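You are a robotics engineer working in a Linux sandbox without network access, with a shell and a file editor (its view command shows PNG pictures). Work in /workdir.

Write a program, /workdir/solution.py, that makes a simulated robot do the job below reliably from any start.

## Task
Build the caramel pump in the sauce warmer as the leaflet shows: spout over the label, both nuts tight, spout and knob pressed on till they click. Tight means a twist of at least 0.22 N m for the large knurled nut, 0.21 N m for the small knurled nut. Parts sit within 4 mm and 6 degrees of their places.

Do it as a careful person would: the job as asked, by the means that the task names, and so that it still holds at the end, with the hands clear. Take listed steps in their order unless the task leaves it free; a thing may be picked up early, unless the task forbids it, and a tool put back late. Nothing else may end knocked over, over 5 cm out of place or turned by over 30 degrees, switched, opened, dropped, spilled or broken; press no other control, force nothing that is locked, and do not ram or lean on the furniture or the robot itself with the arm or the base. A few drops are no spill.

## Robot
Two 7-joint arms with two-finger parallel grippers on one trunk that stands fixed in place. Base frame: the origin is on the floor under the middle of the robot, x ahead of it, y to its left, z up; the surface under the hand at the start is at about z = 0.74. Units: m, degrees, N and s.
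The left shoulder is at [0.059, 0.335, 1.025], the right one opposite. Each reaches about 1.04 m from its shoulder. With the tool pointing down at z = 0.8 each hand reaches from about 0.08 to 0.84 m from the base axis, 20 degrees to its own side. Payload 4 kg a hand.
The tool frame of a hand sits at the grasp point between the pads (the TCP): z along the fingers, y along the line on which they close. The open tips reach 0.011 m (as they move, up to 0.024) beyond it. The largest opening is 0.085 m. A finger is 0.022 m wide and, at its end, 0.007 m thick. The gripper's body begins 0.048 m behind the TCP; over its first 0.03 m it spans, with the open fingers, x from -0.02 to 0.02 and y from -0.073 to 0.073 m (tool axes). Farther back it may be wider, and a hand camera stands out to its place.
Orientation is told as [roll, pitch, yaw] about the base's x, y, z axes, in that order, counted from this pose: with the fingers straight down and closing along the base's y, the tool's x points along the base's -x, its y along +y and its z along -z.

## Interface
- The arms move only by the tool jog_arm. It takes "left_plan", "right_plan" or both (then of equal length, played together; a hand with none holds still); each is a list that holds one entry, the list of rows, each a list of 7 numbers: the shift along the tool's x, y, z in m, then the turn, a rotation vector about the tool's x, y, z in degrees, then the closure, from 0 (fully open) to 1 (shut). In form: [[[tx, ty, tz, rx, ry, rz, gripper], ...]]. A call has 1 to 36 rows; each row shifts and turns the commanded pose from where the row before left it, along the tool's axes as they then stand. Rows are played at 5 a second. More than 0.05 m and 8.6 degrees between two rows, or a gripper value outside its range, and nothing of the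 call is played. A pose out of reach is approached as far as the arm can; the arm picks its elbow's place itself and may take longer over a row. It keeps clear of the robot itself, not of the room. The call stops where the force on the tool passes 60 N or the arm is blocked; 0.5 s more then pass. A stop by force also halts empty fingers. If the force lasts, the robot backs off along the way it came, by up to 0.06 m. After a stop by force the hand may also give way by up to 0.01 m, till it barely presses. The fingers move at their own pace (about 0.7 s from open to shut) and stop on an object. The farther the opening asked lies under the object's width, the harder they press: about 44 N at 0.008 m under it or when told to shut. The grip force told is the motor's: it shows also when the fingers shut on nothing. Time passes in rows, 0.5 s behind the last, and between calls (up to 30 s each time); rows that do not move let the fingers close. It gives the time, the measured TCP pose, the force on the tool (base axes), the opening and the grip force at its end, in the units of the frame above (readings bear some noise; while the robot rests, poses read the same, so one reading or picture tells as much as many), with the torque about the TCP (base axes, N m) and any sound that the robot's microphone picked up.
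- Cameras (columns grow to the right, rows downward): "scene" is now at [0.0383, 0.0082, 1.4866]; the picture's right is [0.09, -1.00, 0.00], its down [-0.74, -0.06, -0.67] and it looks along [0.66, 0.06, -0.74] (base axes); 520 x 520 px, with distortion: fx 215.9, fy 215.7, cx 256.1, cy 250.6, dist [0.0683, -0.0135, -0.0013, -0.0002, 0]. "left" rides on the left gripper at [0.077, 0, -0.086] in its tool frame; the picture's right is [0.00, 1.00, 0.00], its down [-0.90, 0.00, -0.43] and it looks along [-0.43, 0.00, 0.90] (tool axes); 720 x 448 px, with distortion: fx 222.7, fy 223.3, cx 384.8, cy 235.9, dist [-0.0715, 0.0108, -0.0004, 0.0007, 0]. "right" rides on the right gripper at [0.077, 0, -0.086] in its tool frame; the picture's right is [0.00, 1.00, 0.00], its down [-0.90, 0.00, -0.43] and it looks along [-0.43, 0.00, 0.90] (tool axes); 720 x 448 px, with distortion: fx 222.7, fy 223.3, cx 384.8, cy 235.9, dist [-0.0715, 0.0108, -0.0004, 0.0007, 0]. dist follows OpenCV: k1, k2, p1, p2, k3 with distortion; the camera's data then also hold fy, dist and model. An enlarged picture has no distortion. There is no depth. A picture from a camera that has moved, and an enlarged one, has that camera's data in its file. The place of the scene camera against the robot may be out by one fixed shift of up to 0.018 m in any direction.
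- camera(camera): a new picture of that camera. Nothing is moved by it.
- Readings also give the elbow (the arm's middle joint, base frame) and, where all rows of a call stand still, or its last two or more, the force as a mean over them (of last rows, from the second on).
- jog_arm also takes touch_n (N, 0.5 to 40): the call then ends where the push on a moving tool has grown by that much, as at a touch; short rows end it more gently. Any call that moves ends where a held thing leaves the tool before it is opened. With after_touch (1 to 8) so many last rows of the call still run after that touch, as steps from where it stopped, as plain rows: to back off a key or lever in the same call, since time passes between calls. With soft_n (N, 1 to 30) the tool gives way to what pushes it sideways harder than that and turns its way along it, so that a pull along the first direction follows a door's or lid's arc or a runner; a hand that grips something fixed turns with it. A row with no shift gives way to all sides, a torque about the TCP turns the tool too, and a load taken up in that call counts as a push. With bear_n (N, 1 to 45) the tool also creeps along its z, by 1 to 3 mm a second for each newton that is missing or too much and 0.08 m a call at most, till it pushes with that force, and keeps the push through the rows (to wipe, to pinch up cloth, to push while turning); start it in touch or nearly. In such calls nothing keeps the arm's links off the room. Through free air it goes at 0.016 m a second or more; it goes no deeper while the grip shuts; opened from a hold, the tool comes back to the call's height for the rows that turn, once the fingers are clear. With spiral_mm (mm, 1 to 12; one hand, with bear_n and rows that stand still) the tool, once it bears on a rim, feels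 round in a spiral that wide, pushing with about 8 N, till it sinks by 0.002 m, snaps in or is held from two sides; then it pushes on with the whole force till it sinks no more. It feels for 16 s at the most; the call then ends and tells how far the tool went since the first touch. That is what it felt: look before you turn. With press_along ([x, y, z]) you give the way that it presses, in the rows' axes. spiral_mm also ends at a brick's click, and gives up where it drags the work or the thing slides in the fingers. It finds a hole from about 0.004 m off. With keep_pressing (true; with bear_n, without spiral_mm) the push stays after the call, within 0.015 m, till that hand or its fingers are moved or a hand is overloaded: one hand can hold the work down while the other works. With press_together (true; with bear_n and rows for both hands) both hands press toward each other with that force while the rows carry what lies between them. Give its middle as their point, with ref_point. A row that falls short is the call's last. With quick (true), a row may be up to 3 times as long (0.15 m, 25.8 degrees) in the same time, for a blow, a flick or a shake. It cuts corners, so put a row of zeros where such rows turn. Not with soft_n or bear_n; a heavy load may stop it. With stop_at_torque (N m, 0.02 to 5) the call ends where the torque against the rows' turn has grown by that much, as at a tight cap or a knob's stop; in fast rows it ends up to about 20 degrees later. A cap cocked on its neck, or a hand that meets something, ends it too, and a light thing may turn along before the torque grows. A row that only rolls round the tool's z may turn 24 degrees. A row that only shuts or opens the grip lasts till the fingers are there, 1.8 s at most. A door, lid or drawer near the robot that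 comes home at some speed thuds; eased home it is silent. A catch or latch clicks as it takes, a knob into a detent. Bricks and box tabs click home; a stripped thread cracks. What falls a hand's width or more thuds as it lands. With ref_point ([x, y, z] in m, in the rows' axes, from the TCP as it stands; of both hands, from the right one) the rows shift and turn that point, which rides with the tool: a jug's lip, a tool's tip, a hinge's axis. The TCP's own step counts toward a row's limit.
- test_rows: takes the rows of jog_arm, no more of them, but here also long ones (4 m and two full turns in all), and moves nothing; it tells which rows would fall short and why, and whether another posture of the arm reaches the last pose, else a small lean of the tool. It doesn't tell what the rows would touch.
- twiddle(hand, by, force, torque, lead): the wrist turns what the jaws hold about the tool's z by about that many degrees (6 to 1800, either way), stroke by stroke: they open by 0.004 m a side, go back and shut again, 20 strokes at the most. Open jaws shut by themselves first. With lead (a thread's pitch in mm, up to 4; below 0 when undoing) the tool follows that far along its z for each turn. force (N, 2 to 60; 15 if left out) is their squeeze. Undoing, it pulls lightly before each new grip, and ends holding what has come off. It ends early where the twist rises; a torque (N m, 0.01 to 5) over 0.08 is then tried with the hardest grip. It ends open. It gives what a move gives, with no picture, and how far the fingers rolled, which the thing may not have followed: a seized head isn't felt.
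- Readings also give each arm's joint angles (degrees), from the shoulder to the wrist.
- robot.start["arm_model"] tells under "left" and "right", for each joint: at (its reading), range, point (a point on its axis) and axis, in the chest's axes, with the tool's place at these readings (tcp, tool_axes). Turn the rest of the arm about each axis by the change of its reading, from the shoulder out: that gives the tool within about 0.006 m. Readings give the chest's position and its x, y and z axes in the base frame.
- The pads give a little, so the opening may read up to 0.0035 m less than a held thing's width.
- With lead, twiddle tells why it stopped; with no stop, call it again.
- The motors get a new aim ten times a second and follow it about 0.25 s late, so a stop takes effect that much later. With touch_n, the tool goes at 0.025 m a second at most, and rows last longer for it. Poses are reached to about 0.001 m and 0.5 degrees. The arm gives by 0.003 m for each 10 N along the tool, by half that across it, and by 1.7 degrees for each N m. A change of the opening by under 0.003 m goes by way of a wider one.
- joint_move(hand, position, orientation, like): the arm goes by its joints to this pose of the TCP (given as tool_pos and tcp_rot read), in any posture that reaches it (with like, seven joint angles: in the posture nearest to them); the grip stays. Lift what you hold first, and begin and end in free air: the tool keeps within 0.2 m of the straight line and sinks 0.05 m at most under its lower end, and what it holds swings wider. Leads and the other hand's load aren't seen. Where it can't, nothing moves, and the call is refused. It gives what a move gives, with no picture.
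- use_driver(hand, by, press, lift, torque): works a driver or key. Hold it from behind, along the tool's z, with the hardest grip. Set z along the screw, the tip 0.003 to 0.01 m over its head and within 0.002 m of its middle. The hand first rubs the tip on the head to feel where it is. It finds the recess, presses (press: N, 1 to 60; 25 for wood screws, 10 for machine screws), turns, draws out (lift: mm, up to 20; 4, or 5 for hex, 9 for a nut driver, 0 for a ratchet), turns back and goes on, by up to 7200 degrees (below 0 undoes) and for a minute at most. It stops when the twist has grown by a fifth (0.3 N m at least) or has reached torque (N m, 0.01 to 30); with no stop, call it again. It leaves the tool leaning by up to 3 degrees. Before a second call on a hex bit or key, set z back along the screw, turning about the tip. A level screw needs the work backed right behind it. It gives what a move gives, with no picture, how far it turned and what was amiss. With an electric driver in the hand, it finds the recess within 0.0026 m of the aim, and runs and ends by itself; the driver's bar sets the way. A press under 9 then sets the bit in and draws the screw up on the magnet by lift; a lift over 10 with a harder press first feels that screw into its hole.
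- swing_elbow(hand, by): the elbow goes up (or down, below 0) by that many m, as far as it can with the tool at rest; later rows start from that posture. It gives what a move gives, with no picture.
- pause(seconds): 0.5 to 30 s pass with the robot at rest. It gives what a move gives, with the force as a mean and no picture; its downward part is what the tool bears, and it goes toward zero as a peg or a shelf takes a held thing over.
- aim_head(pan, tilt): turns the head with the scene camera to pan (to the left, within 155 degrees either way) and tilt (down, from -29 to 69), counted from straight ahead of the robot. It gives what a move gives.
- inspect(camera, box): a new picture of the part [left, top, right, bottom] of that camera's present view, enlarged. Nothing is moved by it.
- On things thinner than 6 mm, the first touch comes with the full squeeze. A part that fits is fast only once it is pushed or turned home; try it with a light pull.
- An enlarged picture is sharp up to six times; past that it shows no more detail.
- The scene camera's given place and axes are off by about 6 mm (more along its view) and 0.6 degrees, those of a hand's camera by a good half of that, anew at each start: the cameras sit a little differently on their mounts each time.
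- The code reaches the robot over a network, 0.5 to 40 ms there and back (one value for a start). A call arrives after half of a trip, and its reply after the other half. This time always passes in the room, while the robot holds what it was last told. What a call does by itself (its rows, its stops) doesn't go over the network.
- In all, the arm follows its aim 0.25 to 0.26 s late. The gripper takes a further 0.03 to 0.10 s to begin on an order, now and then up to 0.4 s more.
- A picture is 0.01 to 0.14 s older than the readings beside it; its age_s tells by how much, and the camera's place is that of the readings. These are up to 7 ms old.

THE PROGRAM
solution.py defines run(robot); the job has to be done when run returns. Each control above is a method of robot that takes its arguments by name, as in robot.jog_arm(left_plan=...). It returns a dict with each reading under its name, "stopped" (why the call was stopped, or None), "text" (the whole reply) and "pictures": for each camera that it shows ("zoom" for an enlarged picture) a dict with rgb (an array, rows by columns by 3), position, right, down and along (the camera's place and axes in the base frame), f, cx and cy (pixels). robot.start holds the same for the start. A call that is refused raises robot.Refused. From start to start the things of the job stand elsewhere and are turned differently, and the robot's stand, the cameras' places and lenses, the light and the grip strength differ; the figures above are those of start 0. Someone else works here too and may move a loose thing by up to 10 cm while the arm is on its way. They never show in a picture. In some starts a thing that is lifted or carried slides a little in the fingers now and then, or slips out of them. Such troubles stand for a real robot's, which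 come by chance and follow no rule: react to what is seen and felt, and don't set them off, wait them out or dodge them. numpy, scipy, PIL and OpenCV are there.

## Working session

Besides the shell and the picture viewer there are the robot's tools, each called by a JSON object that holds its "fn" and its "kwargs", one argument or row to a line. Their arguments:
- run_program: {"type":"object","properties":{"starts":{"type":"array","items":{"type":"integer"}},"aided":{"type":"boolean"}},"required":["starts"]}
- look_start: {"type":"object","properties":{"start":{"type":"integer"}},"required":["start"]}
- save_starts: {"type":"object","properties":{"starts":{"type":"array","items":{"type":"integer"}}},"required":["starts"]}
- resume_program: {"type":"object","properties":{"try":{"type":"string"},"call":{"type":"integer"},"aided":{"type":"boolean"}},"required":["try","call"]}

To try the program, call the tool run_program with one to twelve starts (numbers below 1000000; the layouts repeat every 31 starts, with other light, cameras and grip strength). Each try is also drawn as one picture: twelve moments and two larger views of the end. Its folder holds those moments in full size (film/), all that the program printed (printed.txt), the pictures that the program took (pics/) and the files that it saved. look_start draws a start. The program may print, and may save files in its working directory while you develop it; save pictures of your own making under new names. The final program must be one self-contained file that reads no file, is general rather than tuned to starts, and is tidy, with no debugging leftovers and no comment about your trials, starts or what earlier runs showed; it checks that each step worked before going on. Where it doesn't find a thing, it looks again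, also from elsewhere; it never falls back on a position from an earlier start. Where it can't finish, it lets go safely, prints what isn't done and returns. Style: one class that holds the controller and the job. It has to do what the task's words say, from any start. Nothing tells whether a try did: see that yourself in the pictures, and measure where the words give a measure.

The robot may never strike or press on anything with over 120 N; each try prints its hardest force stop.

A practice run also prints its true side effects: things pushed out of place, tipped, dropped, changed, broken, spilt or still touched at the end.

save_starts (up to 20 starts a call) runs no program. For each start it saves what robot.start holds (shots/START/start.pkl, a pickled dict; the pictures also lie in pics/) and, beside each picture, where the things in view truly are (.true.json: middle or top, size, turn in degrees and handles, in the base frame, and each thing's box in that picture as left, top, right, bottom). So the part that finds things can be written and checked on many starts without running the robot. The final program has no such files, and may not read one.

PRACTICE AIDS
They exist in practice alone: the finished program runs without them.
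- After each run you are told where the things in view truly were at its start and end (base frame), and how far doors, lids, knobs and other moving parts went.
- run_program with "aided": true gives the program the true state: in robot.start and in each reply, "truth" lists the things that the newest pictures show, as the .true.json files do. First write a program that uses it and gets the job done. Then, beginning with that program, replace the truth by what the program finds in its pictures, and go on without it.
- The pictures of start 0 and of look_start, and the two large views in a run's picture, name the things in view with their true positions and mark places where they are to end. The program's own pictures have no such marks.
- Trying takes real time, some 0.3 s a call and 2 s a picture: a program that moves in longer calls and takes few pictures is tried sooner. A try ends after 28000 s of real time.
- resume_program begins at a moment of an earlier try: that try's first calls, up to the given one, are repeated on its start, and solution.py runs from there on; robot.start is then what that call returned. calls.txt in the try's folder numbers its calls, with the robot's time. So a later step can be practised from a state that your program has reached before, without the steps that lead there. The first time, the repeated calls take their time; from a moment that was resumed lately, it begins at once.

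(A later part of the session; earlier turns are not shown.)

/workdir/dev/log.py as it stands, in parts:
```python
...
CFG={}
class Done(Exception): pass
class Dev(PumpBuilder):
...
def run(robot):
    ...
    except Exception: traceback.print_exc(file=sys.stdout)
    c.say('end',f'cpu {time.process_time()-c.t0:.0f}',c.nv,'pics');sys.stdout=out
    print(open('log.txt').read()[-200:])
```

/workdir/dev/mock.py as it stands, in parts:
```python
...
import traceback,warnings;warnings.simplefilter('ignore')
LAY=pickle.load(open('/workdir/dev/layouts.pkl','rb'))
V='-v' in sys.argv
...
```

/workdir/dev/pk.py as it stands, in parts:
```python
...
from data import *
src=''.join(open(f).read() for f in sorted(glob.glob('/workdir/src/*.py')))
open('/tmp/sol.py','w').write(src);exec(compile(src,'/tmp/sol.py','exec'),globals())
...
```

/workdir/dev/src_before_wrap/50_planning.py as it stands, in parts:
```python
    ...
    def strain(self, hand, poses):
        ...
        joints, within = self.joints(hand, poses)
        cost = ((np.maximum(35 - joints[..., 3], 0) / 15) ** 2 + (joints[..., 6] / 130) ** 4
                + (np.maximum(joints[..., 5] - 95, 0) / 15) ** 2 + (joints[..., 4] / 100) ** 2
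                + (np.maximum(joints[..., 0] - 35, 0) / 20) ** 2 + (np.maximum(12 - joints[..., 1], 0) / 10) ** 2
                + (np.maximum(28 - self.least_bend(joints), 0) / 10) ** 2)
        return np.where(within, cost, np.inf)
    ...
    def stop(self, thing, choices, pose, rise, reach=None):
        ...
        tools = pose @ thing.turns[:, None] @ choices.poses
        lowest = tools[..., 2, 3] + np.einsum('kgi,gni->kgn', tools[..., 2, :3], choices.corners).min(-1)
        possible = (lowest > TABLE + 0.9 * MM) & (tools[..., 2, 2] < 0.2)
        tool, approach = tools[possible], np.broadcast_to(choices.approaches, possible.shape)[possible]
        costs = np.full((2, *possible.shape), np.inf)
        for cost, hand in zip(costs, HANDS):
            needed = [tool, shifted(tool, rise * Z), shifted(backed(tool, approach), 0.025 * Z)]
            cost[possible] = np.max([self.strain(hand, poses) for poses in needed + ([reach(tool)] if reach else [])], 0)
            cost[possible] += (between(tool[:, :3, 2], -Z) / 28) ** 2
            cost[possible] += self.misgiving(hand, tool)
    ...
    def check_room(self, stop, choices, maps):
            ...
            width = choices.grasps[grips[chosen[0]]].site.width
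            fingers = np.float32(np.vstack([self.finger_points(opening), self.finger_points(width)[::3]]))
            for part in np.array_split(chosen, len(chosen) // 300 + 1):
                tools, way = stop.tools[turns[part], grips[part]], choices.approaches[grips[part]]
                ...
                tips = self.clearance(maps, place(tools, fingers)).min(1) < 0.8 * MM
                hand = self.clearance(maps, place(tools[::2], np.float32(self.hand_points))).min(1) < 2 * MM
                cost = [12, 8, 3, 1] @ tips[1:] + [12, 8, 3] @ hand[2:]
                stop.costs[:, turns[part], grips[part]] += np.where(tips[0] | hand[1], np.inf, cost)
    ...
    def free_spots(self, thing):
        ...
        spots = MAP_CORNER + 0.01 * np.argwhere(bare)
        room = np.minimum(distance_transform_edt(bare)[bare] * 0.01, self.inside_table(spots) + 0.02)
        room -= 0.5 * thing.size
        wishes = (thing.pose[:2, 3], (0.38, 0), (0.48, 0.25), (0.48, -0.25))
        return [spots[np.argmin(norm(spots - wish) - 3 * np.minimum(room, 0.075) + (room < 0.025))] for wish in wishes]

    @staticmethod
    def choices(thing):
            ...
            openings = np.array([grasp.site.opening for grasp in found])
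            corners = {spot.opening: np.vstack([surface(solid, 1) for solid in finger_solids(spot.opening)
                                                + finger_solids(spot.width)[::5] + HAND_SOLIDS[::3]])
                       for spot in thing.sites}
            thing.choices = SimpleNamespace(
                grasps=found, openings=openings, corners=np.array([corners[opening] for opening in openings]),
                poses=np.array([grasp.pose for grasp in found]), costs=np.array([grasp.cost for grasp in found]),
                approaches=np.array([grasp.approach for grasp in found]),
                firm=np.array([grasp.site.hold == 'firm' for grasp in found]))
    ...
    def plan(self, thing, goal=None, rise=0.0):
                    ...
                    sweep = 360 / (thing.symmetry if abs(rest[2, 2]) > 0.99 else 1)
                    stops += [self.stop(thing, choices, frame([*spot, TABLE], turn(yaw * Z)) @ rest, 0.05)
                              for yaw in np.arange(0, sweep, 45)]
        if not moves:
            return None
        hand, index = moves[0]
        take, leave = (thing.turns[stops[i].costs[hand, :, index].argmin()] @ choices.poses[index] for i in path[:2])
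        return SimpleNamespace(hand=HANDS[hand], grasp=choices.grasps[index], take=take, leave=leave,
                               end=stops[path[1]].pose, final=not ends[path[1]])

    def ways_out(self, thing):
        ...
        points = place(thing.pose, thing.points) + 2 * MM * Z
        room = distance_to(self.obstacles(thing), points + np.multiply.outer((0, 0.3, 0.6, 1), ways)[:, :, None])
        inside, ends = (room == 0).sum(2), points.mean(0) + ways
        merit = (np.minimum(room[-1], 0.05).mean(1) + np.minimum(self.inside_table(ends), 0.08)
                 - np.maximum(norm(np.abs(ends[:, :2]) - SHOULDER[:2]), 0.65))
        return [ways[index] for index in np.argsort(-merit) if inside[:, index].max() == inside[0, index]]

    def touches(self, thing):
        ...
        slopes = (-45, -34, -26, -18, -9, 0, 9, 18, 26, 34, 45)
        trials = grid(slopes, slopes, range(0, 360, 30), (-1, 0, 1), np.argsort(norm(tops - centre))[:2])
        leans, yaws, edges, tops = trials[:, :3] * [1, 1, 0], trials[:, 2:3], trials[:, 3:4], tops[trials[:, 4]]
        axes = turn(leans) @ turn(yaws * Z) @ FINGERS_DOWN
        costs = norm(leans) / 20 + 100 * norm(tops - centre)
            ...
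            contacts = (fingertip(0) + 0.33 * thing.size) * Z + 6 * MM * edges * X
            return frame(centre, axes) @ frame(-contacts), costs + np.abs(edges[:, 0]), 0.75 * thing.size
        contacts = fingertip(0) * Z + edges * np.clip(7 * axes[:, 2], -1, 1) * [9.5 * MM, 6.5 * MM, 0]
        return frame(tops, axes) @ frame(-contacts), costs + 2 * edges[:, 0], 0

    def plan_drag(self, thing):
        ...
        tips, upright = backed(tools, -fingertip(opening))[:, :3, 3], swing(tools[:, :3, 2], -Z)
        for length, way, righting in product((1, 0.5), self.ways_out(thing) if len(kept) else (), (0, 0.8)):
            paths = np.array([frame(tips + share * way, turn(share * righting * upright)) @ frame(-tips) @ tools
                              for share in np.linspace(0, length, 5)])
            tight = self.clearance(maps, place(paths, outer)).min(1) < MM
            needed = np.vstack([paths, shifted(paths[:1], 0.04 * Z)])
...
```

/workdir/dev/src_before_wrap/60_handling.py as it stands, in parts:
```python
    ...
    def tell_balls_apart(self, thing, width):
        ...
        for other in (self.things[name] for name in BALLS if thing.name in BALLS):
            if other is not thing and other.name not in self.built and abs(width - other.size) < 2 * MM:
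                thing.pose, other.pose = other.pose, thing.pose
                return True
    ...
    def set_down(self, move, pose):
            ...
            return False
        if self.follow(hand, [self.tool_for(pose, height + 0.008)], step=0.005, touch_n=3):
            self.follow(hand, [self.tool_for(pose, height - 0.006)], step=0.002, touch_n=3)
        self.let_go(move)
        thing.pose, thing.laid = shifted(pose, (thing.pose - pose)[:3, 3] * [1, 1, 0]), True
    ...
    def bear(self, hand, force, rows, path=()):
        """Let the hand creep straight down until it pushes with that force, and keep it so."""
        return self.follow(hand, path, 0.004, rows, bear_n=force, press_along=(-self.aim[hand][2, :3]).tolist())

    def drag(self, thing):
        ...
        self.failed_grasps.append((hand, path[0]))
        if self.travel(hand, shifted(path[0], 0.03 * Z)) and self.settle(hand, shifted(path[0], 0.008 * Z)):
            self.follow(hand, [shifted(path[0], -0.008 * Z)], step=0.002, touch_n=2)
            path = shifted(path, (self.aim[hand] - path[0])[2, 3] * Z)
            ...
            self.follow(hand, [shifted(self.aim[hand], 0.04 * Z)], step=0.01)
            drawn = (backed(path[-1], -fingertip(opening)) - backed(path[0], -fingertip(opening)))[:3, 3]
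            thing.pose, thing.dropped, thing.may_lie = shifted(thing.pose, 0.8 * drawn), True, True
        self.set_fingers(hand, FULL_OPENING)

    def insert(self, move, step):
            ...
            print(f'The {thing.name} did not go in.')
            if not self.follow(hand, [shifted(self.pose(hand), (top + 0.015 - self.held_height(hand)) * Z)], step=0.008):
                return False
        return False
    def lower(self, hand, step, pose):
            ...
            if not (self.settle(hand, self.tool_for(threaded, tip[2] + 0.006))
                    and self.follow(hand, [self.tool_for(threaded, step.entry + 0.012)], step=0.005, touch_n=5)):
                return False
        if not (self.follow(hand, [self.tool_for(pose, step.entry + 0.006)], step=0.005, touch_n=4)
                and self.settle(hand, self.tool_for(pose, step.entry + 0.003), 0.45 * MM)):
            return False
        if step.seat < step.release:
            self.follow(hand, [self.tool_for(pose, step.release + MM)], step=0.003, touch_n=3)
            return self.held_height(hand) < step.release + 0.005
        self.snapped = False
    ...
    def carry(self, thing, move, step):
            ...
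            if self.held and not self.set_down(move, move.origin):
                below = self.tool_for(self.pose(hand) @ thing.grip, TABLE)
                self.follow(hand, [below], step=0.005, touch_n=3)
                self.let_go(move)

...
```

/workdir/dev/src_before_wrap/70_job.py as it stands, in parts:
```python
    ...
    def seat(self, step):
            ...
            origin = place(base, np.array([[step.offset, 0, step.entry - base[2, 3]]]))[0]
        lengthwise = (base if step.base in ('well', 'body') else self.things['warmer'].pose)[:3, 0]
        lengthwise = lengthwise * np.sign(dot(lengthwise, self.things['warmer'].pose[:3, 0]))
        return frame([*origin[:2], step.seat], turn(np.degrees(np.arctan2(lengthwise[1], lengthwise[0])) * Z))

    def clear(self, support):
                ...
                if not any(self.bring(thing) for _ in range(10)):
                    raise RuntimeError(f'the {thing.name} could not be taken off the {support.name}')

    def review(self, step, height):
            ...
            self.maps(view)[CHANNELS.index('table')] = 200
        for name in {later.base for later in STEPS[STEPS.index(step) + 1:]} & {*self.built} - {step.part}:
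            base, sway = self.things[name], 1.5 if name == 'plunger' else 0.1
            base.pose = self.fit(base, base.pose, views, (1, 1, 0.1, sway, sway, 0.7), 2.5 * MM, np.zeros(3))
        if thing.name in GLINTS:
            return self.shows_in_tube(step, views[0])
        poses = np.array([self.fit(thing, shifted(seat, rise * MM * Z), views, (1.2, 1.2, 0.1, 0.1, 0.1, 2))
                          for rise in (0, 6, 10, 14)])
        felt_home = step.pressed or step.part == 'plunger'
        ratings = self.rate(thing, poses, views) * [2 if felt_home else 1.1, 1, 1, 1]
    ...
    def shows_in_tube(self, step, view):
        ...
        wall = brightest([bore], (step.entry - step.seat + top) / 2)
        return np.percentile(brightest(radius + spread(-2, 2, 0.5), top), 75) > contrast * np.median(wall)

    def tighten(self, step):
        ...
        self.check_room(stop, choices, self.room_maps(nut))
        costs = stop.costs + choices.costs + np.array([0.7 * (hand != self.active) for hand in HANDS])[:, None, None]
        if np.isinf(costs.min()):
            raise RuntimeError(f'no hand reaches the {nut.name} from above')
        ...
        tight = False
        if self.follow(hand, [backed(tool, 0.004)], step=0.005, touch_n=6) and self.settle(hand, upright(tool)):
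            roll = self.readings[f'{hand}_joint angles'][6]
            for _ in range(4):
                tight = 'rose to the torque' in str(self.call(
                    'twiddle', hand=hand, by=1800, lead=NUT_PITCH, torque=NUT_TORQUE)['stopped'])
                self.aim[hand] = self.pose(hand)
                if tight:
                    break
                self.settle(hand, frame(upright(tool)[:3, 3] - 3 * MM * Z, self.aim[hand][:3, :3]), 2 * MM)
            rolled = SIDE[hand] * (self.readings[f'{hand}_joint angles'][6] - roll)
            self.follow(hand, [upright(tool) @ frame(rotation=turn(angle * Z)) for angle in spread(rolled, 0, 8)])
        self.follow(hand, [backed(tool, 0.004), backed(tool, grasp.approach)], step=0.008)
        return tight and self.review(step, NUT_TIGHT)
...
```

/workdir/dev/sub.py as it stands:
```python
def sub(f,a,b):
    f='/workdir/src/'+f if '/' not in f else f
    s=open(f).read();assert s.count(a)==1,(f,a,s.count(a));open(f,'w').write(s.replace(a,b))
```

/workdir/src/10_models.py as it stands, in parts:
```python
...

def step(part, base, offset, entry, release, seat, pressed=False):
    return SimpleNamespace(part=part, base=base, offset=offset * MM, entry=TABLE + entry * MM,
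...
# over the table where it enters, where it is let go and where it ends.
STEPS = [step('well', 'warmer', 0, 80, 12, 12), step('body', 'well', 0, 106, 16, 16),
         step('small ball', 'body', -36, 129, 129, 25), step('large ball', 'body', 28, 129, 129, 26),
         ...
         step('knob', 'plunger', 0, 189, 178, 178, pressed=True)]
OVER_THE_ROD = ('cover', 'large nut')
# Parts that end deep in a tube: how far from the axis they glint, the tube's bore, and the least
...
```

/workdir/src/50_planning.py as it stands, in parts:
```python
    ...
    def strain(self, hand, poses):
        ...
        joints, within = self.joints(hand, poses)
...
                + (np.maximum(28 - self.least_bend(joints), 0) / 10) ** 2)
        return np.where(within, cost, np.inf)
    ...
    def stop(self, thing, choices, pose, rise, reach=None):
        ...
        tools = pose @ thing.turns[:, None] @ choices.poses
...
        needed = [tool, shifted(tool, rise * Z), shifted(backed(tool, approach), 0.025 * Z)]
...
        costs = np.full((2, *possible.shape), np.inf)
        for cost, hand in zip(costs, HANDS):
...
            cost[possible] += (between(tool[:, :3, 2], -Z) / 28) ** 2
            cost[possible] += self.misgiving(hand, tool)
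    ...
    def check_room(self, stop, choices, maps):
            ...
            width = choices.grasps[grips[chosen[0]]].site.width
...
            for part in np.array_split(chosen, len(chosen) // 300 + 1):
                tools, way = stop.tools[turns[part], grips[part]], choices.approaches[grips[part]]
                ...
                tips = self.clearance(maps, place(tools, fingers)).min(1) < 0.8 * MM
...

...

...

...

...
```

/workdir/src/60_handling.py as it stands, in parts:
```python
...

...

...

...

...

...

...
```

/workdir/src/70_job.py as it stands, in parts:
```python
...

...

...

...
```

```bash
cd /workdir; cat > /tmp/w3.py <<'E'
import sys;sys.path.insert(0,'/workdir/dev')
from sub import sub
f='50_planning.py'
sub(f,'''        cost = ((np.maximum(35 - joints[..., 3], 0) / 15) ** 2 + (joints[..., 6] / 130) ** 4
                + (np.maximum(joints[..., 5] - 95, 0) / 15) ** 2 + (joints[..., 4] / 100) ** 2
                + (np.maximum(joints[..., 0] - 35, 0) / 20) ** 2 + (np.maximum(12 - joints[..., 1], 0) / 10) ** 2
''','''        swivel, shoulder, _, elbow, twist, bend, roll = np.moveaxis(joints, -1, 0)
        cost = ((np.maximum(35 - elbow, 0) / 15) ** 2 + (roll / 130) ** 4
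                + (np.maximum(bend - 95, 0) / 15) ** 2 + (twist / 100) ** 2
                + (np.maximum(swivel - 35, 0) / 20) ** 2 + (np.maximum(12 - shoulder, 0) / 10) ** 2
''')
sub(f,'''        lowest = tools[..., 2, 3] + np.einsum('kgi,gni->kgn', tools[..., 2, :3], choices.corners).min(-1)
        possible = (lowest > TABLE + 0.9 * MM) & (tools[..., 2, 2] < 0.2)
        tool, approach = tools[possible], np.broadcast_to(choices.approaches, possible.shape)[possible]
        costs = np.full((2, *possible.shape), np.inf)
        for cost, hand in zip(costs, HANDS):
            needed = [tool, shifted(tool, rise * Z), shifted(backed(tool, approach), 0.025 * Z)]
            cost[possible] = np.max([self.strain(hand, poses) for poses in needed + ([reach(tool)] if reach else [])], 0)
''','''        lowest = np.einsum('kgi,gni->kgn', tools[..., 2, :3], choices.corners).min(-1)
        possible = (tools[..., 2, 3] + lowest > TABLE + 0.9 * MM) & (tools[..., 2, 2] < 0.2)
        tool = tools[possible]
        approach = np.broadcast_to(choices.approaches, possible.shape)[possible]
        needed = [tool, shifted(tool, rise * Z), shifted(backed(tool, approach), 0.025 * Z)]
        needed += [reach(tool)] if reach else []
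        costs = np.full((2, *possible.shape), np.inf)
        for cost, hand in zip(costs, HANDS):
            cost[possible] = np.max([self.strain(hand, poses) for poses in needed], 0)
''')
sub(f,'''            fingers = np.float32(np.vstack([self.finger_points(opening), self.finger_points(width)[::3]]))
''','''            fingers = np.vstack([self.finger_points(opening), self.finger_points(width)[::3]])
            fingers, palm = np.float32(fingers), np.float32(self.hand_points)
''')
sub(f,'''                hand = self.clearance(maps, place(tools[::2], np.float32(self.hand_points))).min(1) < 2 * MM
''','''                hand = self.clearance(maps, place(tools[::2], palm)).min(1) < 2 * MM
''')
sub(f,'''        room = np.minimum(distance_transform_edt(bare)[bare] * 0.01, self.inside_table(spots) + 0.02)
        room -= 0.5 * thing.size
        wishes = (thing.pose[:2, 3], (0.38, 0), (0.48, 0.25), (0.48, -0.25))
        return [spots[np.argmin(norm(spots - wish) - 3 * np.minimum(room, 0.075) + (room < 0.025))] for wish in wishes]
''','''        room = distance_transform_edt(bare)[bare] * 0.01
        room = np.minimum(room, self.inside_table(spots) + 0.02) - 0.5 * thing.size
        cramped = (room < 0.025) - 3 * np.minimum(room, 0.075)
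        wishes = (thing.pose[:2, 3], (0.38, 0), (0.48, 0.25), (0.48, -0.25))
        return [spots[np.argmin(norm(spots - wish) + cramped)] for wish in wishes]
''')
sub(f,'''            corners = {spot.opening: np.vstack([surface(solid, 1) for solid in finger_solids(spot.opening)
                                                + finger_solids(spot.width)[::5] + HAND_SOLIDS[::3]])
                       for spot in thing.sites}
            thing.choices = SimpleNamespace(
                grasps=found, openings=openings, corners=np.array([corners[opening] for opening in openings]),
                poses=np.array([grasp.pose for grasp in found]), costs=np.array([grasp.cost for grasp in found]),
''','''            corners = {}
            for spot in thing.sites:
                solids = finger_solids(spot.opening) + finger_solids(spot.width)[::5]
                corners[spot.opening] = np.vstack([surface(solid, 1)
                                                   for solid in solids + HAND_SOLIDS[::3]])
            thing.choices = SimpleNamespace(
                grasps=found, openings=openings,
                corners=np.array([corners[opening] for opening in openings]),
                poses=np.array([grasp.pose for grasp in found]),
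                costs=np.array([grasp.cost for grasp in found]),
''')
sub(f,'''        """The next move that brings a thing to the goal, or else to a bare place: straight there
        if a grasp suits both ends, or first to the table to be taken anew; None if there is none."""
''','''        """The next move that brings a thing to the goal, or else to a bare place: straight there
        if a grasp suits both ends, or first to the table to be taken anew; None if none does."""
''')
sub(f,'''                    stops += [self.stop(thing, choices, frame([*spot, TABLE], turn(yaw * Z)) @ rest, 0.05)
                              for yaw in np.arange(0, sweep, 45)]
''','''                    poses = spun(grid(spot[:1], spot[1:], [TABLE], np.arange(0, sweep, 45))) @ rest
                    stops += [self.stop(thing, choices, pose, 0.05) for pose in poses]
''')
sub(f,'''        take, leave = (thing.turns[stops[i].costs[hand, :, index].argmin()] @ choices.poses[index] for i in path[:2])
        return SimpleNamespace(hand=HANDS[hand], grasp=choices.grasps[index], take=take, leave=leave,
                               end=stops[path[1]].pose, final=not ends[path[1]])
''','''        take, leave = (thing.turns[stops[i].costs[hand, :, index].argmin()] @ choices.poses[index]
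                       for i in path[:2])
        return SimpleNamespace(hand=HANDS[hand], grasp=choices.grasps[index], take=take,
                               leave=leave, end=stops[path[1]].pose, final=not ends[path[1]])
''')
sub(f,'''        room = distance_to(self.obstacles(thing), points + np.multiply.outer((0, 0.3, 0.6, 1), ways)[:, :, None])
''','''        stages = np.multiply.outer((0, 0.3, 0.6, 1), ways)
        room = distance_to(self.obstacles(thing), points + stages[:, :, None])
''')
sub(f,'''        return [ways[index] for index in np.argsort(-merit) if inside[:, index].max() == inside[0, index]]
''','''        return [ways[index] for index in np.argsort(-merit)
                if inside[:, index].max() == inside[0, index]]
''')
sub(f,'''        trials = grid(slopes, slopes, range(0, 360, 30), (-1, 0, 1), np.argsort(norm(tops - centre))[:2])
        leans, yaws, edges, tops = trials[:, :3] * [1, 1, 0], trials[:, 2:3], trials[:, 3:4], tops[trials[:, 4]]
''','''        central = np.argsort(norm(tops - centre))[:2]
        trials = grid(slopes, slopes, range(0, 360, 30), (-1, 0, 1), central)
        leans, yaws, edges = trials[:, :3] * [1, 1, 0], trials[:, 2:3], trials[:, 3:4]
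        tops = tops[trials[:, 4]]
''')
sub(f,'''            return frame(centre, axes) @ frame(-contacts), costs + np.abs(edges[:, 0]), 0.75 * thing.size
        contacts = fingertip(0) * Z + edges * np.clip(7 * axes[:, 2], -1, 1) * [9.5 * MM, 6.5 * MM, 0]
''','''            tools = frame(centre, axes) @ frame(-contacts)
            return tools, costs + np.abs(edges[:, 0]), 0.75 * thing.size
        corners = np.clip(7 * axes[:, 2], -1, 1) * [9.5 * MM, 6.5 * MM, 0]
        contacts = fingertip(0) * Z + edges * corners
''')
sub(f,'''        for length, way, righting in product((1, 0.5), self.ways_out(thing) if len(kept) else (), (0, 0.8)):
            paths = np.array([frame(tips + share * way, turn(share * righting * upright)) @ frame(-tips) @ tools
                              for share in np.linspace(0, length, 5)])
''','''        ways = self.ways_out(thing) if len(kept) else ()
        for length, way, righting in product((1, 0.5), ways, (0, 0.8)):
            paths = np.array([frame(tips + share * way, turn(share * righting * upright))
                              @ frame(-tips) @ tools for share in np.linspace(0, length, 5)])
''')
f='60_handling.py'
sub(f,'''    def share_seen(self, thing, pose, view):
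''','''    def share_seen(self, thing, pose, view):
        """How much of a thing's outline in this pose a view can show."""
''')
sub(f,'''            if other is not thing and other.name not in self.built and abs(width - other.size) < 2 * MM:
''','''            loose = other is not thing and other.name not in self.built
            if loose and abs(width - other.size) < 2 * MM:
''')
sub(f,'''    def let_go(self, move):
''','''    def let_go(self, move):
        """Open the fingers and draw them back from the thing that they held."""
''')
sub(f,'''        return self.follow(hand, path, 0.004, rows, bear_n=force, press_along=(-self.aim[hand][2, :3]).tolist())
''','''        down = (-self.aim[hand][2, :3]).tolist()
        return self.follow(hand, path, 0.004, rows, bear_n=force, press_along=down)
''')
sub(f,'''        if self.travel(hand, shifted(path[0], 0.03 * Z)) and self.settle(hand, shifted(path[0], 0.008 * Z)):
''','''        if (self.travel(hand, shifted(path[0], 0.03 * Z))
                and self.settle(hand, shifted(path[0], 0.008 * Z))):
''')
sub(f,'''            drawn = (backed(path[-1], -fingertip(opening)) - backed(path[0], -fingertip(opening)))[:3, 3]
            thing.pose, thing.dropped, thing.may_lie = shifted(thing.pose, 0.8 * drawn), True, True
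''','''            tips = backed(path, -fingertip(opening))[:, :3, 3]
            thing.pose = shifted(thing.pose, 0.8 * (tips[-1] - tips[0]))
            thing.dropped = thing.may_lie = True
''')
sub(f,'''            if not self.follow(hand, [shifted(self.pose(hand), (top + 0.015 - self.held_height(hand)) * Z)], step=0.008):
''','''            lift = (top + 0.015 - self.held_height(hand)) * Z
            if not self.follow(hand, [shifted(self.pose(hand), lift)], step=0.008):
''')
sub(f,'''                    and self.follow(hand, [self.tool_for(threaded, step.entry + 0.012)], step=0.005, touch_n=5)):
                return False
        if not (self.follow(hand, [self.tool_for(pose, step.entry + 0.006)], step=0.005, touch_n=4)
''','''                    and self.sink(hand, threaded, step.entry + 0.012, 0.005, 5)):
                return False
        if not (self.sink(hand, pose, step.entry + 0.006, 0.005, 4)
''')
sub(f,'''            self.follow(hand, [self.tool_for(pose, step.release + MM)], step=0.003, touch_n=3)
''','''            self.sink(hand, pose, step.release + MM, 0.003, 3)
''')
sub(f,'''        if self.follow(hand, [self.tool_for(pose, height + 0.008)], step=0.005, touch_n=3):
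            self.follow(hand, [self.tool_for(pose, height - 0.006)], step=0.002, touch_n=3)
''','''        if self.sink(hand, pose, height + 0.008, 0.005, 3):
            self.sink(hand, pose, height - 0.006, 0.002, 3)
''')
sub(f,'''                below = self.tool_for(self.pose(hand) @ thing.grip, TABLE)
                self.follow(hand, [below], step=0.005, touch_n=3)
''','''                self.sink(hand, self.pose(hand) @ thing.grip, TABLE, 0.005, 3)
''')
sub(f,'''    def let_go(self, move):
''','''    def sink(self, hand, pose, height, step, touch):
        """Lower the held thing in this pose to that height; False if it touches on the way."""
        return self.follow(hand, [self.tool_for(pose, height)], step=step, touch_n=touch)

    def let_go(self, move):
''')
sub(f,'''            done = self.pick(thing, move) and (
                self.insert(move, step) if step and move.final else self.set_down(move, move.end))
            if self.held:
                self.failed_grasps += [(hand, pose @ move.leave) for pose in (move.origin, move.end)]
''','''            done = self.pick(thing, move) and (
                self.insert(move, step) if step and move.final else self.set_down(move, move.end))
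            if self.held:
                self.failed_grasps += [(hand, end @ move.leave) for end in (move.origin, move.end)]
''')
f='70_job.py'
sub(f,'''        lengthwise = (base if step.base in ('well', 'body') else self.things['warmer'].pose)[:3, 0]
        lengthwise = lengthwise * np.sign(dot(lengthwise, self.things['warmer'].pose[:3, 0]))
        return frame([*origin[:2], step.seat], turn(np.degrees(np.arctan2(lengthwise[1], lengthwise[0])) * Z))
''','''        from_label = self.things['warmer'].pose[:3, 0]
        lengthwise = base[:3, 0] if step.base in ('well', 'body') else from_label
        x, y, _ = lengthwise * np.sign(dot(lengthwise, from_label))
        return frame([*origin[:2], step.seat], turn(np.degrees(np.arctan2(y, x)) * Z))
''')
sub(f,'''                    raise RuntimeError(f'the {thing.name} could not be taken off the {support.name}')
''','''                    raise RuntimeError(f'the {thing.name} would not come off the {support.name}')
''')
sub(f,'''        for name in {later.base for later in STEPS[STEPS.index(step) + 1:]} & {*self.built} - {step.part}:
            base, sway = self.things[name], 1.5 if name == 'plunger' else 0.1
            base.pose = self.fit(base, base.pose, views, (1, 1, 0.1, sway, sway, 0.7), 2.5 * MM, np.zeros(3))
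''','''        bases = {later.base for later in STEPS[STEPS.index(step) + 1:]} - {step.part}
        for name in bases.intersection(self.built):
            base, sway = self.things[name], 1.5 if name == 'plunger' else 0.1
            play = 1, 1, 0.1, sway, sway, 0.7
            base.pose = self.fit(base, base.pose, views, play, 2.5 * MM, np.zeros(3))
''')
sub(f,'''        poses = np.array([self.fit(thing, shifted(seat, rise * MM * Z), views, (1.2, 1.2, 0.1, 0.1, 0.1, 2))
                          for rise in (0, 6, 10, 14)])
''','''        play = 1.2, 1.2, 0.1, 0.1, 0.1, 2
        poses = np.array([self.fit(thing, shifted(seat, rise * MM * Z), views, play)
                          for rise in (0, 6, 10, 14)])
''')
sub(f,'''        return np.percentile(brightest(radius + spread(-2, 2, 0.5), top), 75) > contrast * np.median(wall)
''','''        glint = brightest(radius + spread(-2, 2, 0.5), top)
        return np.percentile(glint, 75) > contrast * np.median(wall)
''')
sub(f,'''        costs = stop.costs + choices.costs + np.array([0.7 * (hand != self.active) for hand in HANDS])[:, None, None]
''','''        switch = np.array([0.7 * (hand != self.active) for hand in HANDS])
        costs = stop.costs + choices.costs + switch[:, None, None]
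''')
sub(f,'''        if self.follow(hand, [backed(tool, 0.004)], step=0.005, touch_n=6) and self.settle(hand, upright(tool)):
''','''        if (self.follow(hand, [backed(tool, 0.004)], step=0.005, touch_n=6)
                and self.settle(hand, upright(tool))):
''')
sub(f,'''                tight = 'rose to the torque' in str(self.call(
                    'twiddle', hand=hand, by=1800, lead=NUT_PITCH, torque=NUT_TORQUE)['stopped'])
                self.aim[hand] = self.pose(hand)
''','''                reply = self.call('twiddle', hand=hand, by=1800, lead=NUT_PITCH, torque=NUT_TORQUE)
                tight = 'rose to the torque' in str(reply['stopped'])
                self.aim[hand] = self.pose(hand)
''')
sub(f,'''                self.settle(hand, frame(upright(tool)[:3, 3] - 3 * MM * Z, self.aim[hand][:3, :3]), 2 * MM)
''','''                lower = frame(upright(tool)[:3, 3] - 3 * MM * Z, self.aim[hand][:3, :3])
                self.settle(hand, lower, 2 * MM)
''')
sub(f,'''            self.follow(hand, [upright(tool) @ frame(rotation=turn(angle * Z)) for angle in spread(rolled, 0, 8)])
''','''            self.follow(hand, [upright(tool) @ frame(rotation=turn(angle * Z))
                               for angle in spread(rolled, 0, 8)])
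''')
sub(f,'''    def install(self, step):
''','''    def install(self, step):
        """Do one step of the leaflet, and again until its part is seen to sit in its place."""
''')
sub(f,'''    def build(self):
''','''    def build(self):
        """Do the whole job, or tell what is left of it, and take the hands clear."""
''')
E
python3 /tmp/w3.py && awk 'length>100{print FILENAME":"FNR": "$0}' src/*.py; cat dev/mock.py | head -80
```

```text
src/10_models.py:223:          step('small ball', 'body', -36, 129, 129, 25), step('large ball', 'body', 28, 129, 129, 26),
src/10_models.py:226:          step('small nut', 'body', -36, 129, 124, 124), step('large nut', 'body', 28, 129, 124, 124),
src/10_models.py:234: GLINTS = {'small ball': (1.5, 8.3, 0.35), 'large ball': (1.5, 13.7, 0.45), 'spring': (10.6, 13.7, 1.15)}
src/30_seeing.py:342:             poses = shifted(poses, -self.clearance(heights, place(poses, thing.points))[:, None] * Z)
src/60_handling.py:27:         thing.least_gap, thing.grip_opening = max(spot.width - 4 * MM, asked + 0.5 * MM), spot.opening
"""Kinematic stand-in: perfect perception, checks reach and collisions. usage: mock.py [-v] [-drop SEED] layouts"""
from pk import *
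import traceback,warnings;warnings.simplefilter('ignore')
LAY=pickle.load(open('/workdir/dev/layouts.pkl','rb'))
V='-v' in sys.argv
DROP=int(sys.argv[sys.argv.index('-drop')+1]) if '-drop' in sys.argv else 0
class Rob:
    class Refused(Exception): pass
    def __init__(s):
        s.T={h:frame((0.42,0.58*SIDE[h],1.08),turn(180*Z)@FINGERS_DOWN) for h in HANDS};s.g={h:0.085 for h in HANDS};s.t=0;s.calls=0;s.pics=0
        s.roll={h:0 for h in HANDS};s.c=None;s.notes=[];s.start=dict(s.read(),pictures={h:{} for h in HANDS})
    def read(s,stopped=None,**k):
        d=dict(stopped=stopped,time_s=s.t,**k)
        for h in HANDS:
            d[h+'_tool_pos']=s.T[h][:3,3].tolist();d[h+'_tcp_rot']=Rotation.from_matrix(s.T[h][:3,:3]@FINGERS_DOWN).as_euler('xyz',degrees=True).tolist()
            d[h+'_opening']=s.g[h];j=PumpBuilder.joints(None,h,s.T[h])[0];j[6]+=360*round((s.roll[h]-j[6])/360);s.roll[h]=j[6];d[h+'_joint angles']=j.tolist()
        return d
    def note(s,x):
        if x not in s.notes: s.notes.append(x)
    def joint_move(s,hand,position,orientation,like):
        s.T[hand]=frame(position,Rotation.from_euler('xyz',orientation,degrees=True).as_matrix()@FINGERS_DOWN);s.t+=6;s.roll[hand]=like[6];s.note('jm') if s.t>20 else 0;return s.read()
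    def twiddle(s,hand,**k):
        s.t+=100;return s.read('the twist at the wrist rose to the torque asked for')
    def jog_arm(s,left_plan=None,right_plan=None,touch_n=None,bear_n=None,press_along=None):
        h='left' if left_plan else 'right';rows=np.array((left_plan or right_plan)[0]);c=s.c;s.calls+=1;s.t+=.5
        assert 1<=len(rows)<=36 and norm(rows[:,:3]).max()<=.05 and norm(rows[:,3:6]).max()<=8.6
        if bear_n:
            s.t+=len(rows)*.2;d=min(c.held_height(h)-c.step.seat,len(rows)*.0028);s.T[h]=shifted(s.T[h],-d*Z);return s.read(heard='snap' if c.held_height(h)-d<c.step.seat+1e-4 and c.step.pressed else None)
        for r in rows:
            T=s.T[h]@frame(r[:3],turn(r[3:6]));s.t+=.2 if not touch_n else max(.2,norm(r[:3])/.025)
            j=c.joints(h,T)[0];j[6]+=360*round((s.roll[h]-j[6])/360);s.roll[h]=j[6]
            if j[3]<1 or j[3]>147 or j[5]>119 or abs(j[6])>172: s.note(f'REACH {c.doing} {h} {j.round()} {sys._getframe(4).f_code.co_name} {sys._getframe(5).f_code.co_name} {T[:3,3]}');return s.read(**{'out of reach':1})
            if c.held and touch_n and place(T@c.held.grip,c.held.points)[:,2].min()<TABLE-1e-4: return s.read('touch')
            s.T[h]=T;want=0.085*(1-r[6])
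            if not c.held: s.g[h]=max(want,c.move.grasp.site.width) if c.move and want<c.move.grasp.site.width and sys._getframe(3).f_code.co_name=='set_fingers' else want
            pts=place(T,np.vstack([c.hand_points,c.finger_points(s.g[h])]))
            if pts[:,2].min()<TABLE: s.note(f'TABLE {c.doing}')
            for n,p in c.truth.items():
                t=c.things[n]
                if t is c.held or norm(p[:2,3]-T[:2,3])>t.size+.25: continue
                if distance_to(moved(t.solids,p),pts).min()<=0 and not (n==c.doing and want<t.size+.01): s.note(f'HIT {n} by hand, doing {c.doing}')
                if c.held and not (touch_n or norm(r[:3])<.0101) and distance_to(moved(t.solids,p),place(T@c.held.grip,c.held.points)).min()<=0: s.note(f'HIT {n} by {c.held.name}')
            if c.held and DROP and c.held.name not in c.lost and T[2,3]>c.move.origin[2,3]+.05 and c.rng.random()<.1:
                c.lost.add(c.held.name);c.truth[c.held.name]=c.somewhere(c.held,T[:2,3],True);s.g[h]=0;return s.read('the held thing left the tool')
        return s.read()
class M(PumpBuilder):
    doing='survey';move=None
    def somewhere(s,t,near,any_rest=False):
        while True:
            rest=t.rests[s.rng.integers(len(t.rests)) if any_rest else 0]
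            p=frame([*(near+s.rng.uniform(-.13,.13,2)),TABLE],turn(s.rng.uniform(0,360)*Z))@rest;P=place(p,t.points)
            if all(distance_to(moved(s.things[n].solids,q),np.vstack([P,P*[1,1,0]+[0,0,TABLE+.002]])).min()>.012 for n,q in s.truth.items() if n!=t.name) and P[:,0].min()>.3 and P[:,0].max()<.93: return p
    def snap(s,h,points,margin=0): s.robot.pics+=1;return SimpleNamespace(hand=h)
    def survey(s):
        s.table_sides=ConvexHull(grid((.27,1.0),(-.72,.6))).equations
        s.overview()
        for n,t in s.things.items(): t.pose=s.truth[n].copy()
        s.calibrate([])
    def take_stock(s,names,views):
        for n in names: s.things[n].pose=s.truth[n].copy();s.things[n].leads=s.search(s.things[n],0)
    def search(s,t,views,rests=None,near=None): return [s.lead(t,s.truth[t.name].copy(),0)]
    def lead(s,t,p,v): return SimpleNamespace(pose=p,rating=1,worth=1)
    def leaning(s,t,p,v): return s.lead(t,p,v)
    def way_up(s,t,p,v): return p
    def fit(s,t,pose,*a,**k): return pose
    def rate(s,t,poses,*a):
        if t.name not in s.truth or s.step and s.step.part==t.name and s.reviewing: return 1-norm(poses[:,:3,3]-poses[0,:3,3])
        return np.ones(len(poses))
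    reviewing=False;step=None
    def review(s,step,h):
        s.reviewing=True;r=super().review(step,h);s.reviewing=False;s.truth[step.part]=s.things[step.part].pose.copy();return r
    def explain(s,*a): pass
    def maps(s,v): return [0]
    def share_seen(s,*a): return 1
    def install(s,step): s.step=step;super().install(step)
    def tighten(s,step):
        r=super().tighten(step)
        if not r: s.robot.note('tighten failed')
        return r
    def plan(s,t,goal=None,rise=0.):
```

```bash
cd /workdir; cat > /tmp/w4.py <<'E'
import sys;sys.path.insert(0,'/workdir/dev')
from sub import sub
f='10_models.py'
s=open('/workdir/src/'+f).read()
a=s.index('STEPS = [');b=s.index('OVER_THE_ROD =')
sub(f,s[a:b],'''STEPS = [fitting('well', 'warmer', 0, 80, 12, 12),
         fitting('body', 'well', 0, 106, 16, 16),
         fitting('small ball', 'body', -36, 129, 129, 25),
         fitting('large ball', 'body', 28, 129, 129, 26),
         fitting('spring', 'body', 28, 129, 101, 46),
         fitting('plunger', 'body', 28, 129, 101, 101),
         fitting('cover', 'body', 0, 129, 120, 107),
         fitting('small nut', 'body', -36, 129, 124, 124),
         fitting('large nut', 'body', 28, 129, 124, 124),
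         fitting('spout', 'small nut', 0, 135, 115, 115, pressed=True),
         fitting('first collar', 'plunger', 0, 189, 172, 135),
         fitting('second collar', 'plunger', 0, 189, 172, 147),
         fitting('knob', 'plunger', 0, 189, 178, 178, pressed=True)]
''')
sub(f,'def step(part,','def fitting(part,')
sub(f,'''GLINTS = {'small ball': (1.5, 8.3, 0.35), 'large ball': (1.5, 13.7, 0.45), 'spring': (10.6, 13.7, 1.15)}
''','''GLINTS = {'small ball': (1.5, 8.3, 0.35), 'large ball': (1.5, 13.7, 0.45),
          'spring': (10.6, 13.7, 1.15)}
# A nut's height once it is down, the twist asked for (N m, well over the least) and its pitch (mm).
''')
sub('30_seeing.py','''            poses = shifted(poses, -self.clearance(heights, place(poses, thing.points))[:, None] * Z)
''','''            afloat = self.clearance(heights, place(poses, thing.points))
            poses = shifted(poses, -afloat[:, None] * Z)
''')
sub('60_handling.py','''        thing.least_gap, thing.grip_opening = max(spot.width - 4 * MM, asked + 0.5 * MM), spot.opening
''','''        thing.least_gap = max(spot.width - 4 * MM, asked + 0.5 * MM)
        thing.grip_opening = spot.opening
''')
E
python3 /tmp/w4.py && awk 'length>100{print FILENAME":"FNR": "$0}' src/*.py; cd dev; (OMP_NUM_THREADS=1 timeout 550 python3 mock.py 0 2 20 > /tmp/m1.txt 2>&1 &) ; OMP_NUM_THREADS=1 timeout 550 python3 reg.py '032_start21*' 2>&1 | tail; sleep 100; cat /tmp/m1.txt
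```

```text
32_start218 llet:91 dard:86 well:89 cver:83 body:86 knob:66 flar:92 slar:46 sout:64 pger:79 lnut:86 snut:69 sing:57 lall:53 sall:25
32_start219 llet:95 dard:90 well:83 cver:85 body:85 knob:85 flar:91 slar:89 sout:54 pger:79 lnut:86 snut:83 sing:55 lall:48 sall:52
0 well:l0>0 body:l0>0 sall:r0>0 lall:r10>10 sing:r10>10 pger:r10>10 cver:l0>0 snut:r0>0 lnut:r20>20 sout:r0>0* sout:l7>90 flar:r10>10 slar:r10>10 knob:r20>20 | 761s 254c 78p plan78s  
```

```bash
cd /workdir; python3 - <<'E'
import sys;sys.path.insert(0,'/workdir/dev')
from sub import sub
sub('70_job.py',"        except (RuntimeError, self.robot.Refused) as trouble:\n            print(f'Stopped, as {trouble}. Not done: {\", \".join(undone)}.')",
"        except Exception as trouble:\n            print(f'Stopped: {trouble}. Not done: {\", \".join(undone)}.')")
sub('/workdir/dev/log.py','class Done(Exception): pass','class Done(BaseException): pass')
sub('/workdir/dev/log.py','''def run(robot):
    out=''','''def print(*a,**k):
    import builtins;builtins.print(*a,**k)
    if a and str(a[0]).startswith('Stopped'): traceback.print_exc(file=sys.stdout)
def run(robot):
    out=''')
sub('/workdir/dev/log.py','''    c.say('end',f'cpu {time.process_time()-c.t0:.0f}',c.nv,'pics')''','''    import resource;c.say('end',f'cpu {time.process_time()-c.t0:.0f}',c.nv,'pics',resource.getrusage(0).ru_maxrss//1024,'MB')''')
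E
grep -l crack runs/*/log.txt | head; grep -h "twiddle" runs/032*/log.txt | cut -d' ' -f4- | sort | uniq -c; sleep 200; cat /tmp/m1.txt; cat dev/an.sh
```

```text
      9  ! twiddle {'hand': 'left', 'by': 1800, 'lead': 2.4, 'torque': 0.3} the twist at the wrist rose to the torque asked for   tighten
     11  ! twiddle {'hand': 'right', 'by': 1800, 'lead': 2.4, 'torque': 0.3} the twist at the wrist rose to the torque asked for   tighten
0 well:l0>0 body:l0>0 sall:r0>0 lall:r10>10 sing:r10>10 pger:r10>10 cver:l0>0 snut:r0>0 lnut:r20>20 sout:r0>0* sout:l7>90 flar:r10>10 slar:r10>10 knob:r20>20 | 761s 254c 78p plan78s  
2 lall:r10>10p* well:r10>10 body:l15>15 sall:r0>0 lall:r10>10 sing:r20>20 pger:r30>30 cver:l10>10 snut:l10>10 lnut:l10>10 sout:l7>90 flar:r10>10 slar:r10>10 knob:r10>10 | 767s 258c 78p plan70s  
20 well:l10>10 body:r30>30 sall:r0>0 lall:l10>10 sing:r20>20 pger:r16>6m* pger:r46>50 cver:l10>10 snut:r0>0 lnut:r10>10 sout:r15>15* sout:l7>90 flar:r15>15 slar:r10>10 knob:r10>10 | 814s 271c 81p plan67s  ['HIT warmer by plunger']
#!/bin/bash
# anomalies of a batch
for d in /workdir/runs/$1_*; do echo "## ${d##*/}"; grep -v "^[0-9]* [0-9]*s \(=====\|calib\|inhand\|end\|stock\)" $d/log.txt | grep -v "thud  set_fingers\|snap  bear\|rose to the torque\|set_down True\|tighten True\|pick .* True\|lower .* True\|review .* True\|plan .* final\|study .* True 0\.[6-9][0-9] v1 moved [0-3] \|pump is built\|'touch_n': 3} stopped.*asked\|plan spout .* relay\|did not go in" | sed 's/stopped in row \([0-9]*\) (.* hand): the force on the tool changed by as much as was asked; the/touch r\1/' | cut -c1-170 | head -${2:-14}; done
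```

```bash
cd /workdir/dev; sed -i "s#glob.glob('/workdir/src/\*.py')#glob.glob(__import__('os').environ.get('SRC','/workdir/src')+'/*.py')#" pk.py; (SRC=/workdir/dev/src_before_wrap OMP_NUM_THREADS=1 timeout 400 python3 mock.py 20 2>&1 | tail -1) ; cd /workdir; dev/mk.sh "CFG=dict(limit=2600,peek=0)"
```

```text
20 well:l10>10 body:r30>30 sall:r0>0 lall:l10>10 sing:r20>20 pger:r16>6m* pger:r46>50 cver:l10>10 snut:r0>0 lnut:r10>10 sout:r15>15* sout:l7>90 flar:r15>15 slar:r10>10 knob:r10>10 | 814s 271c 81p plan69s  ['HIT warmer by plunger']
```

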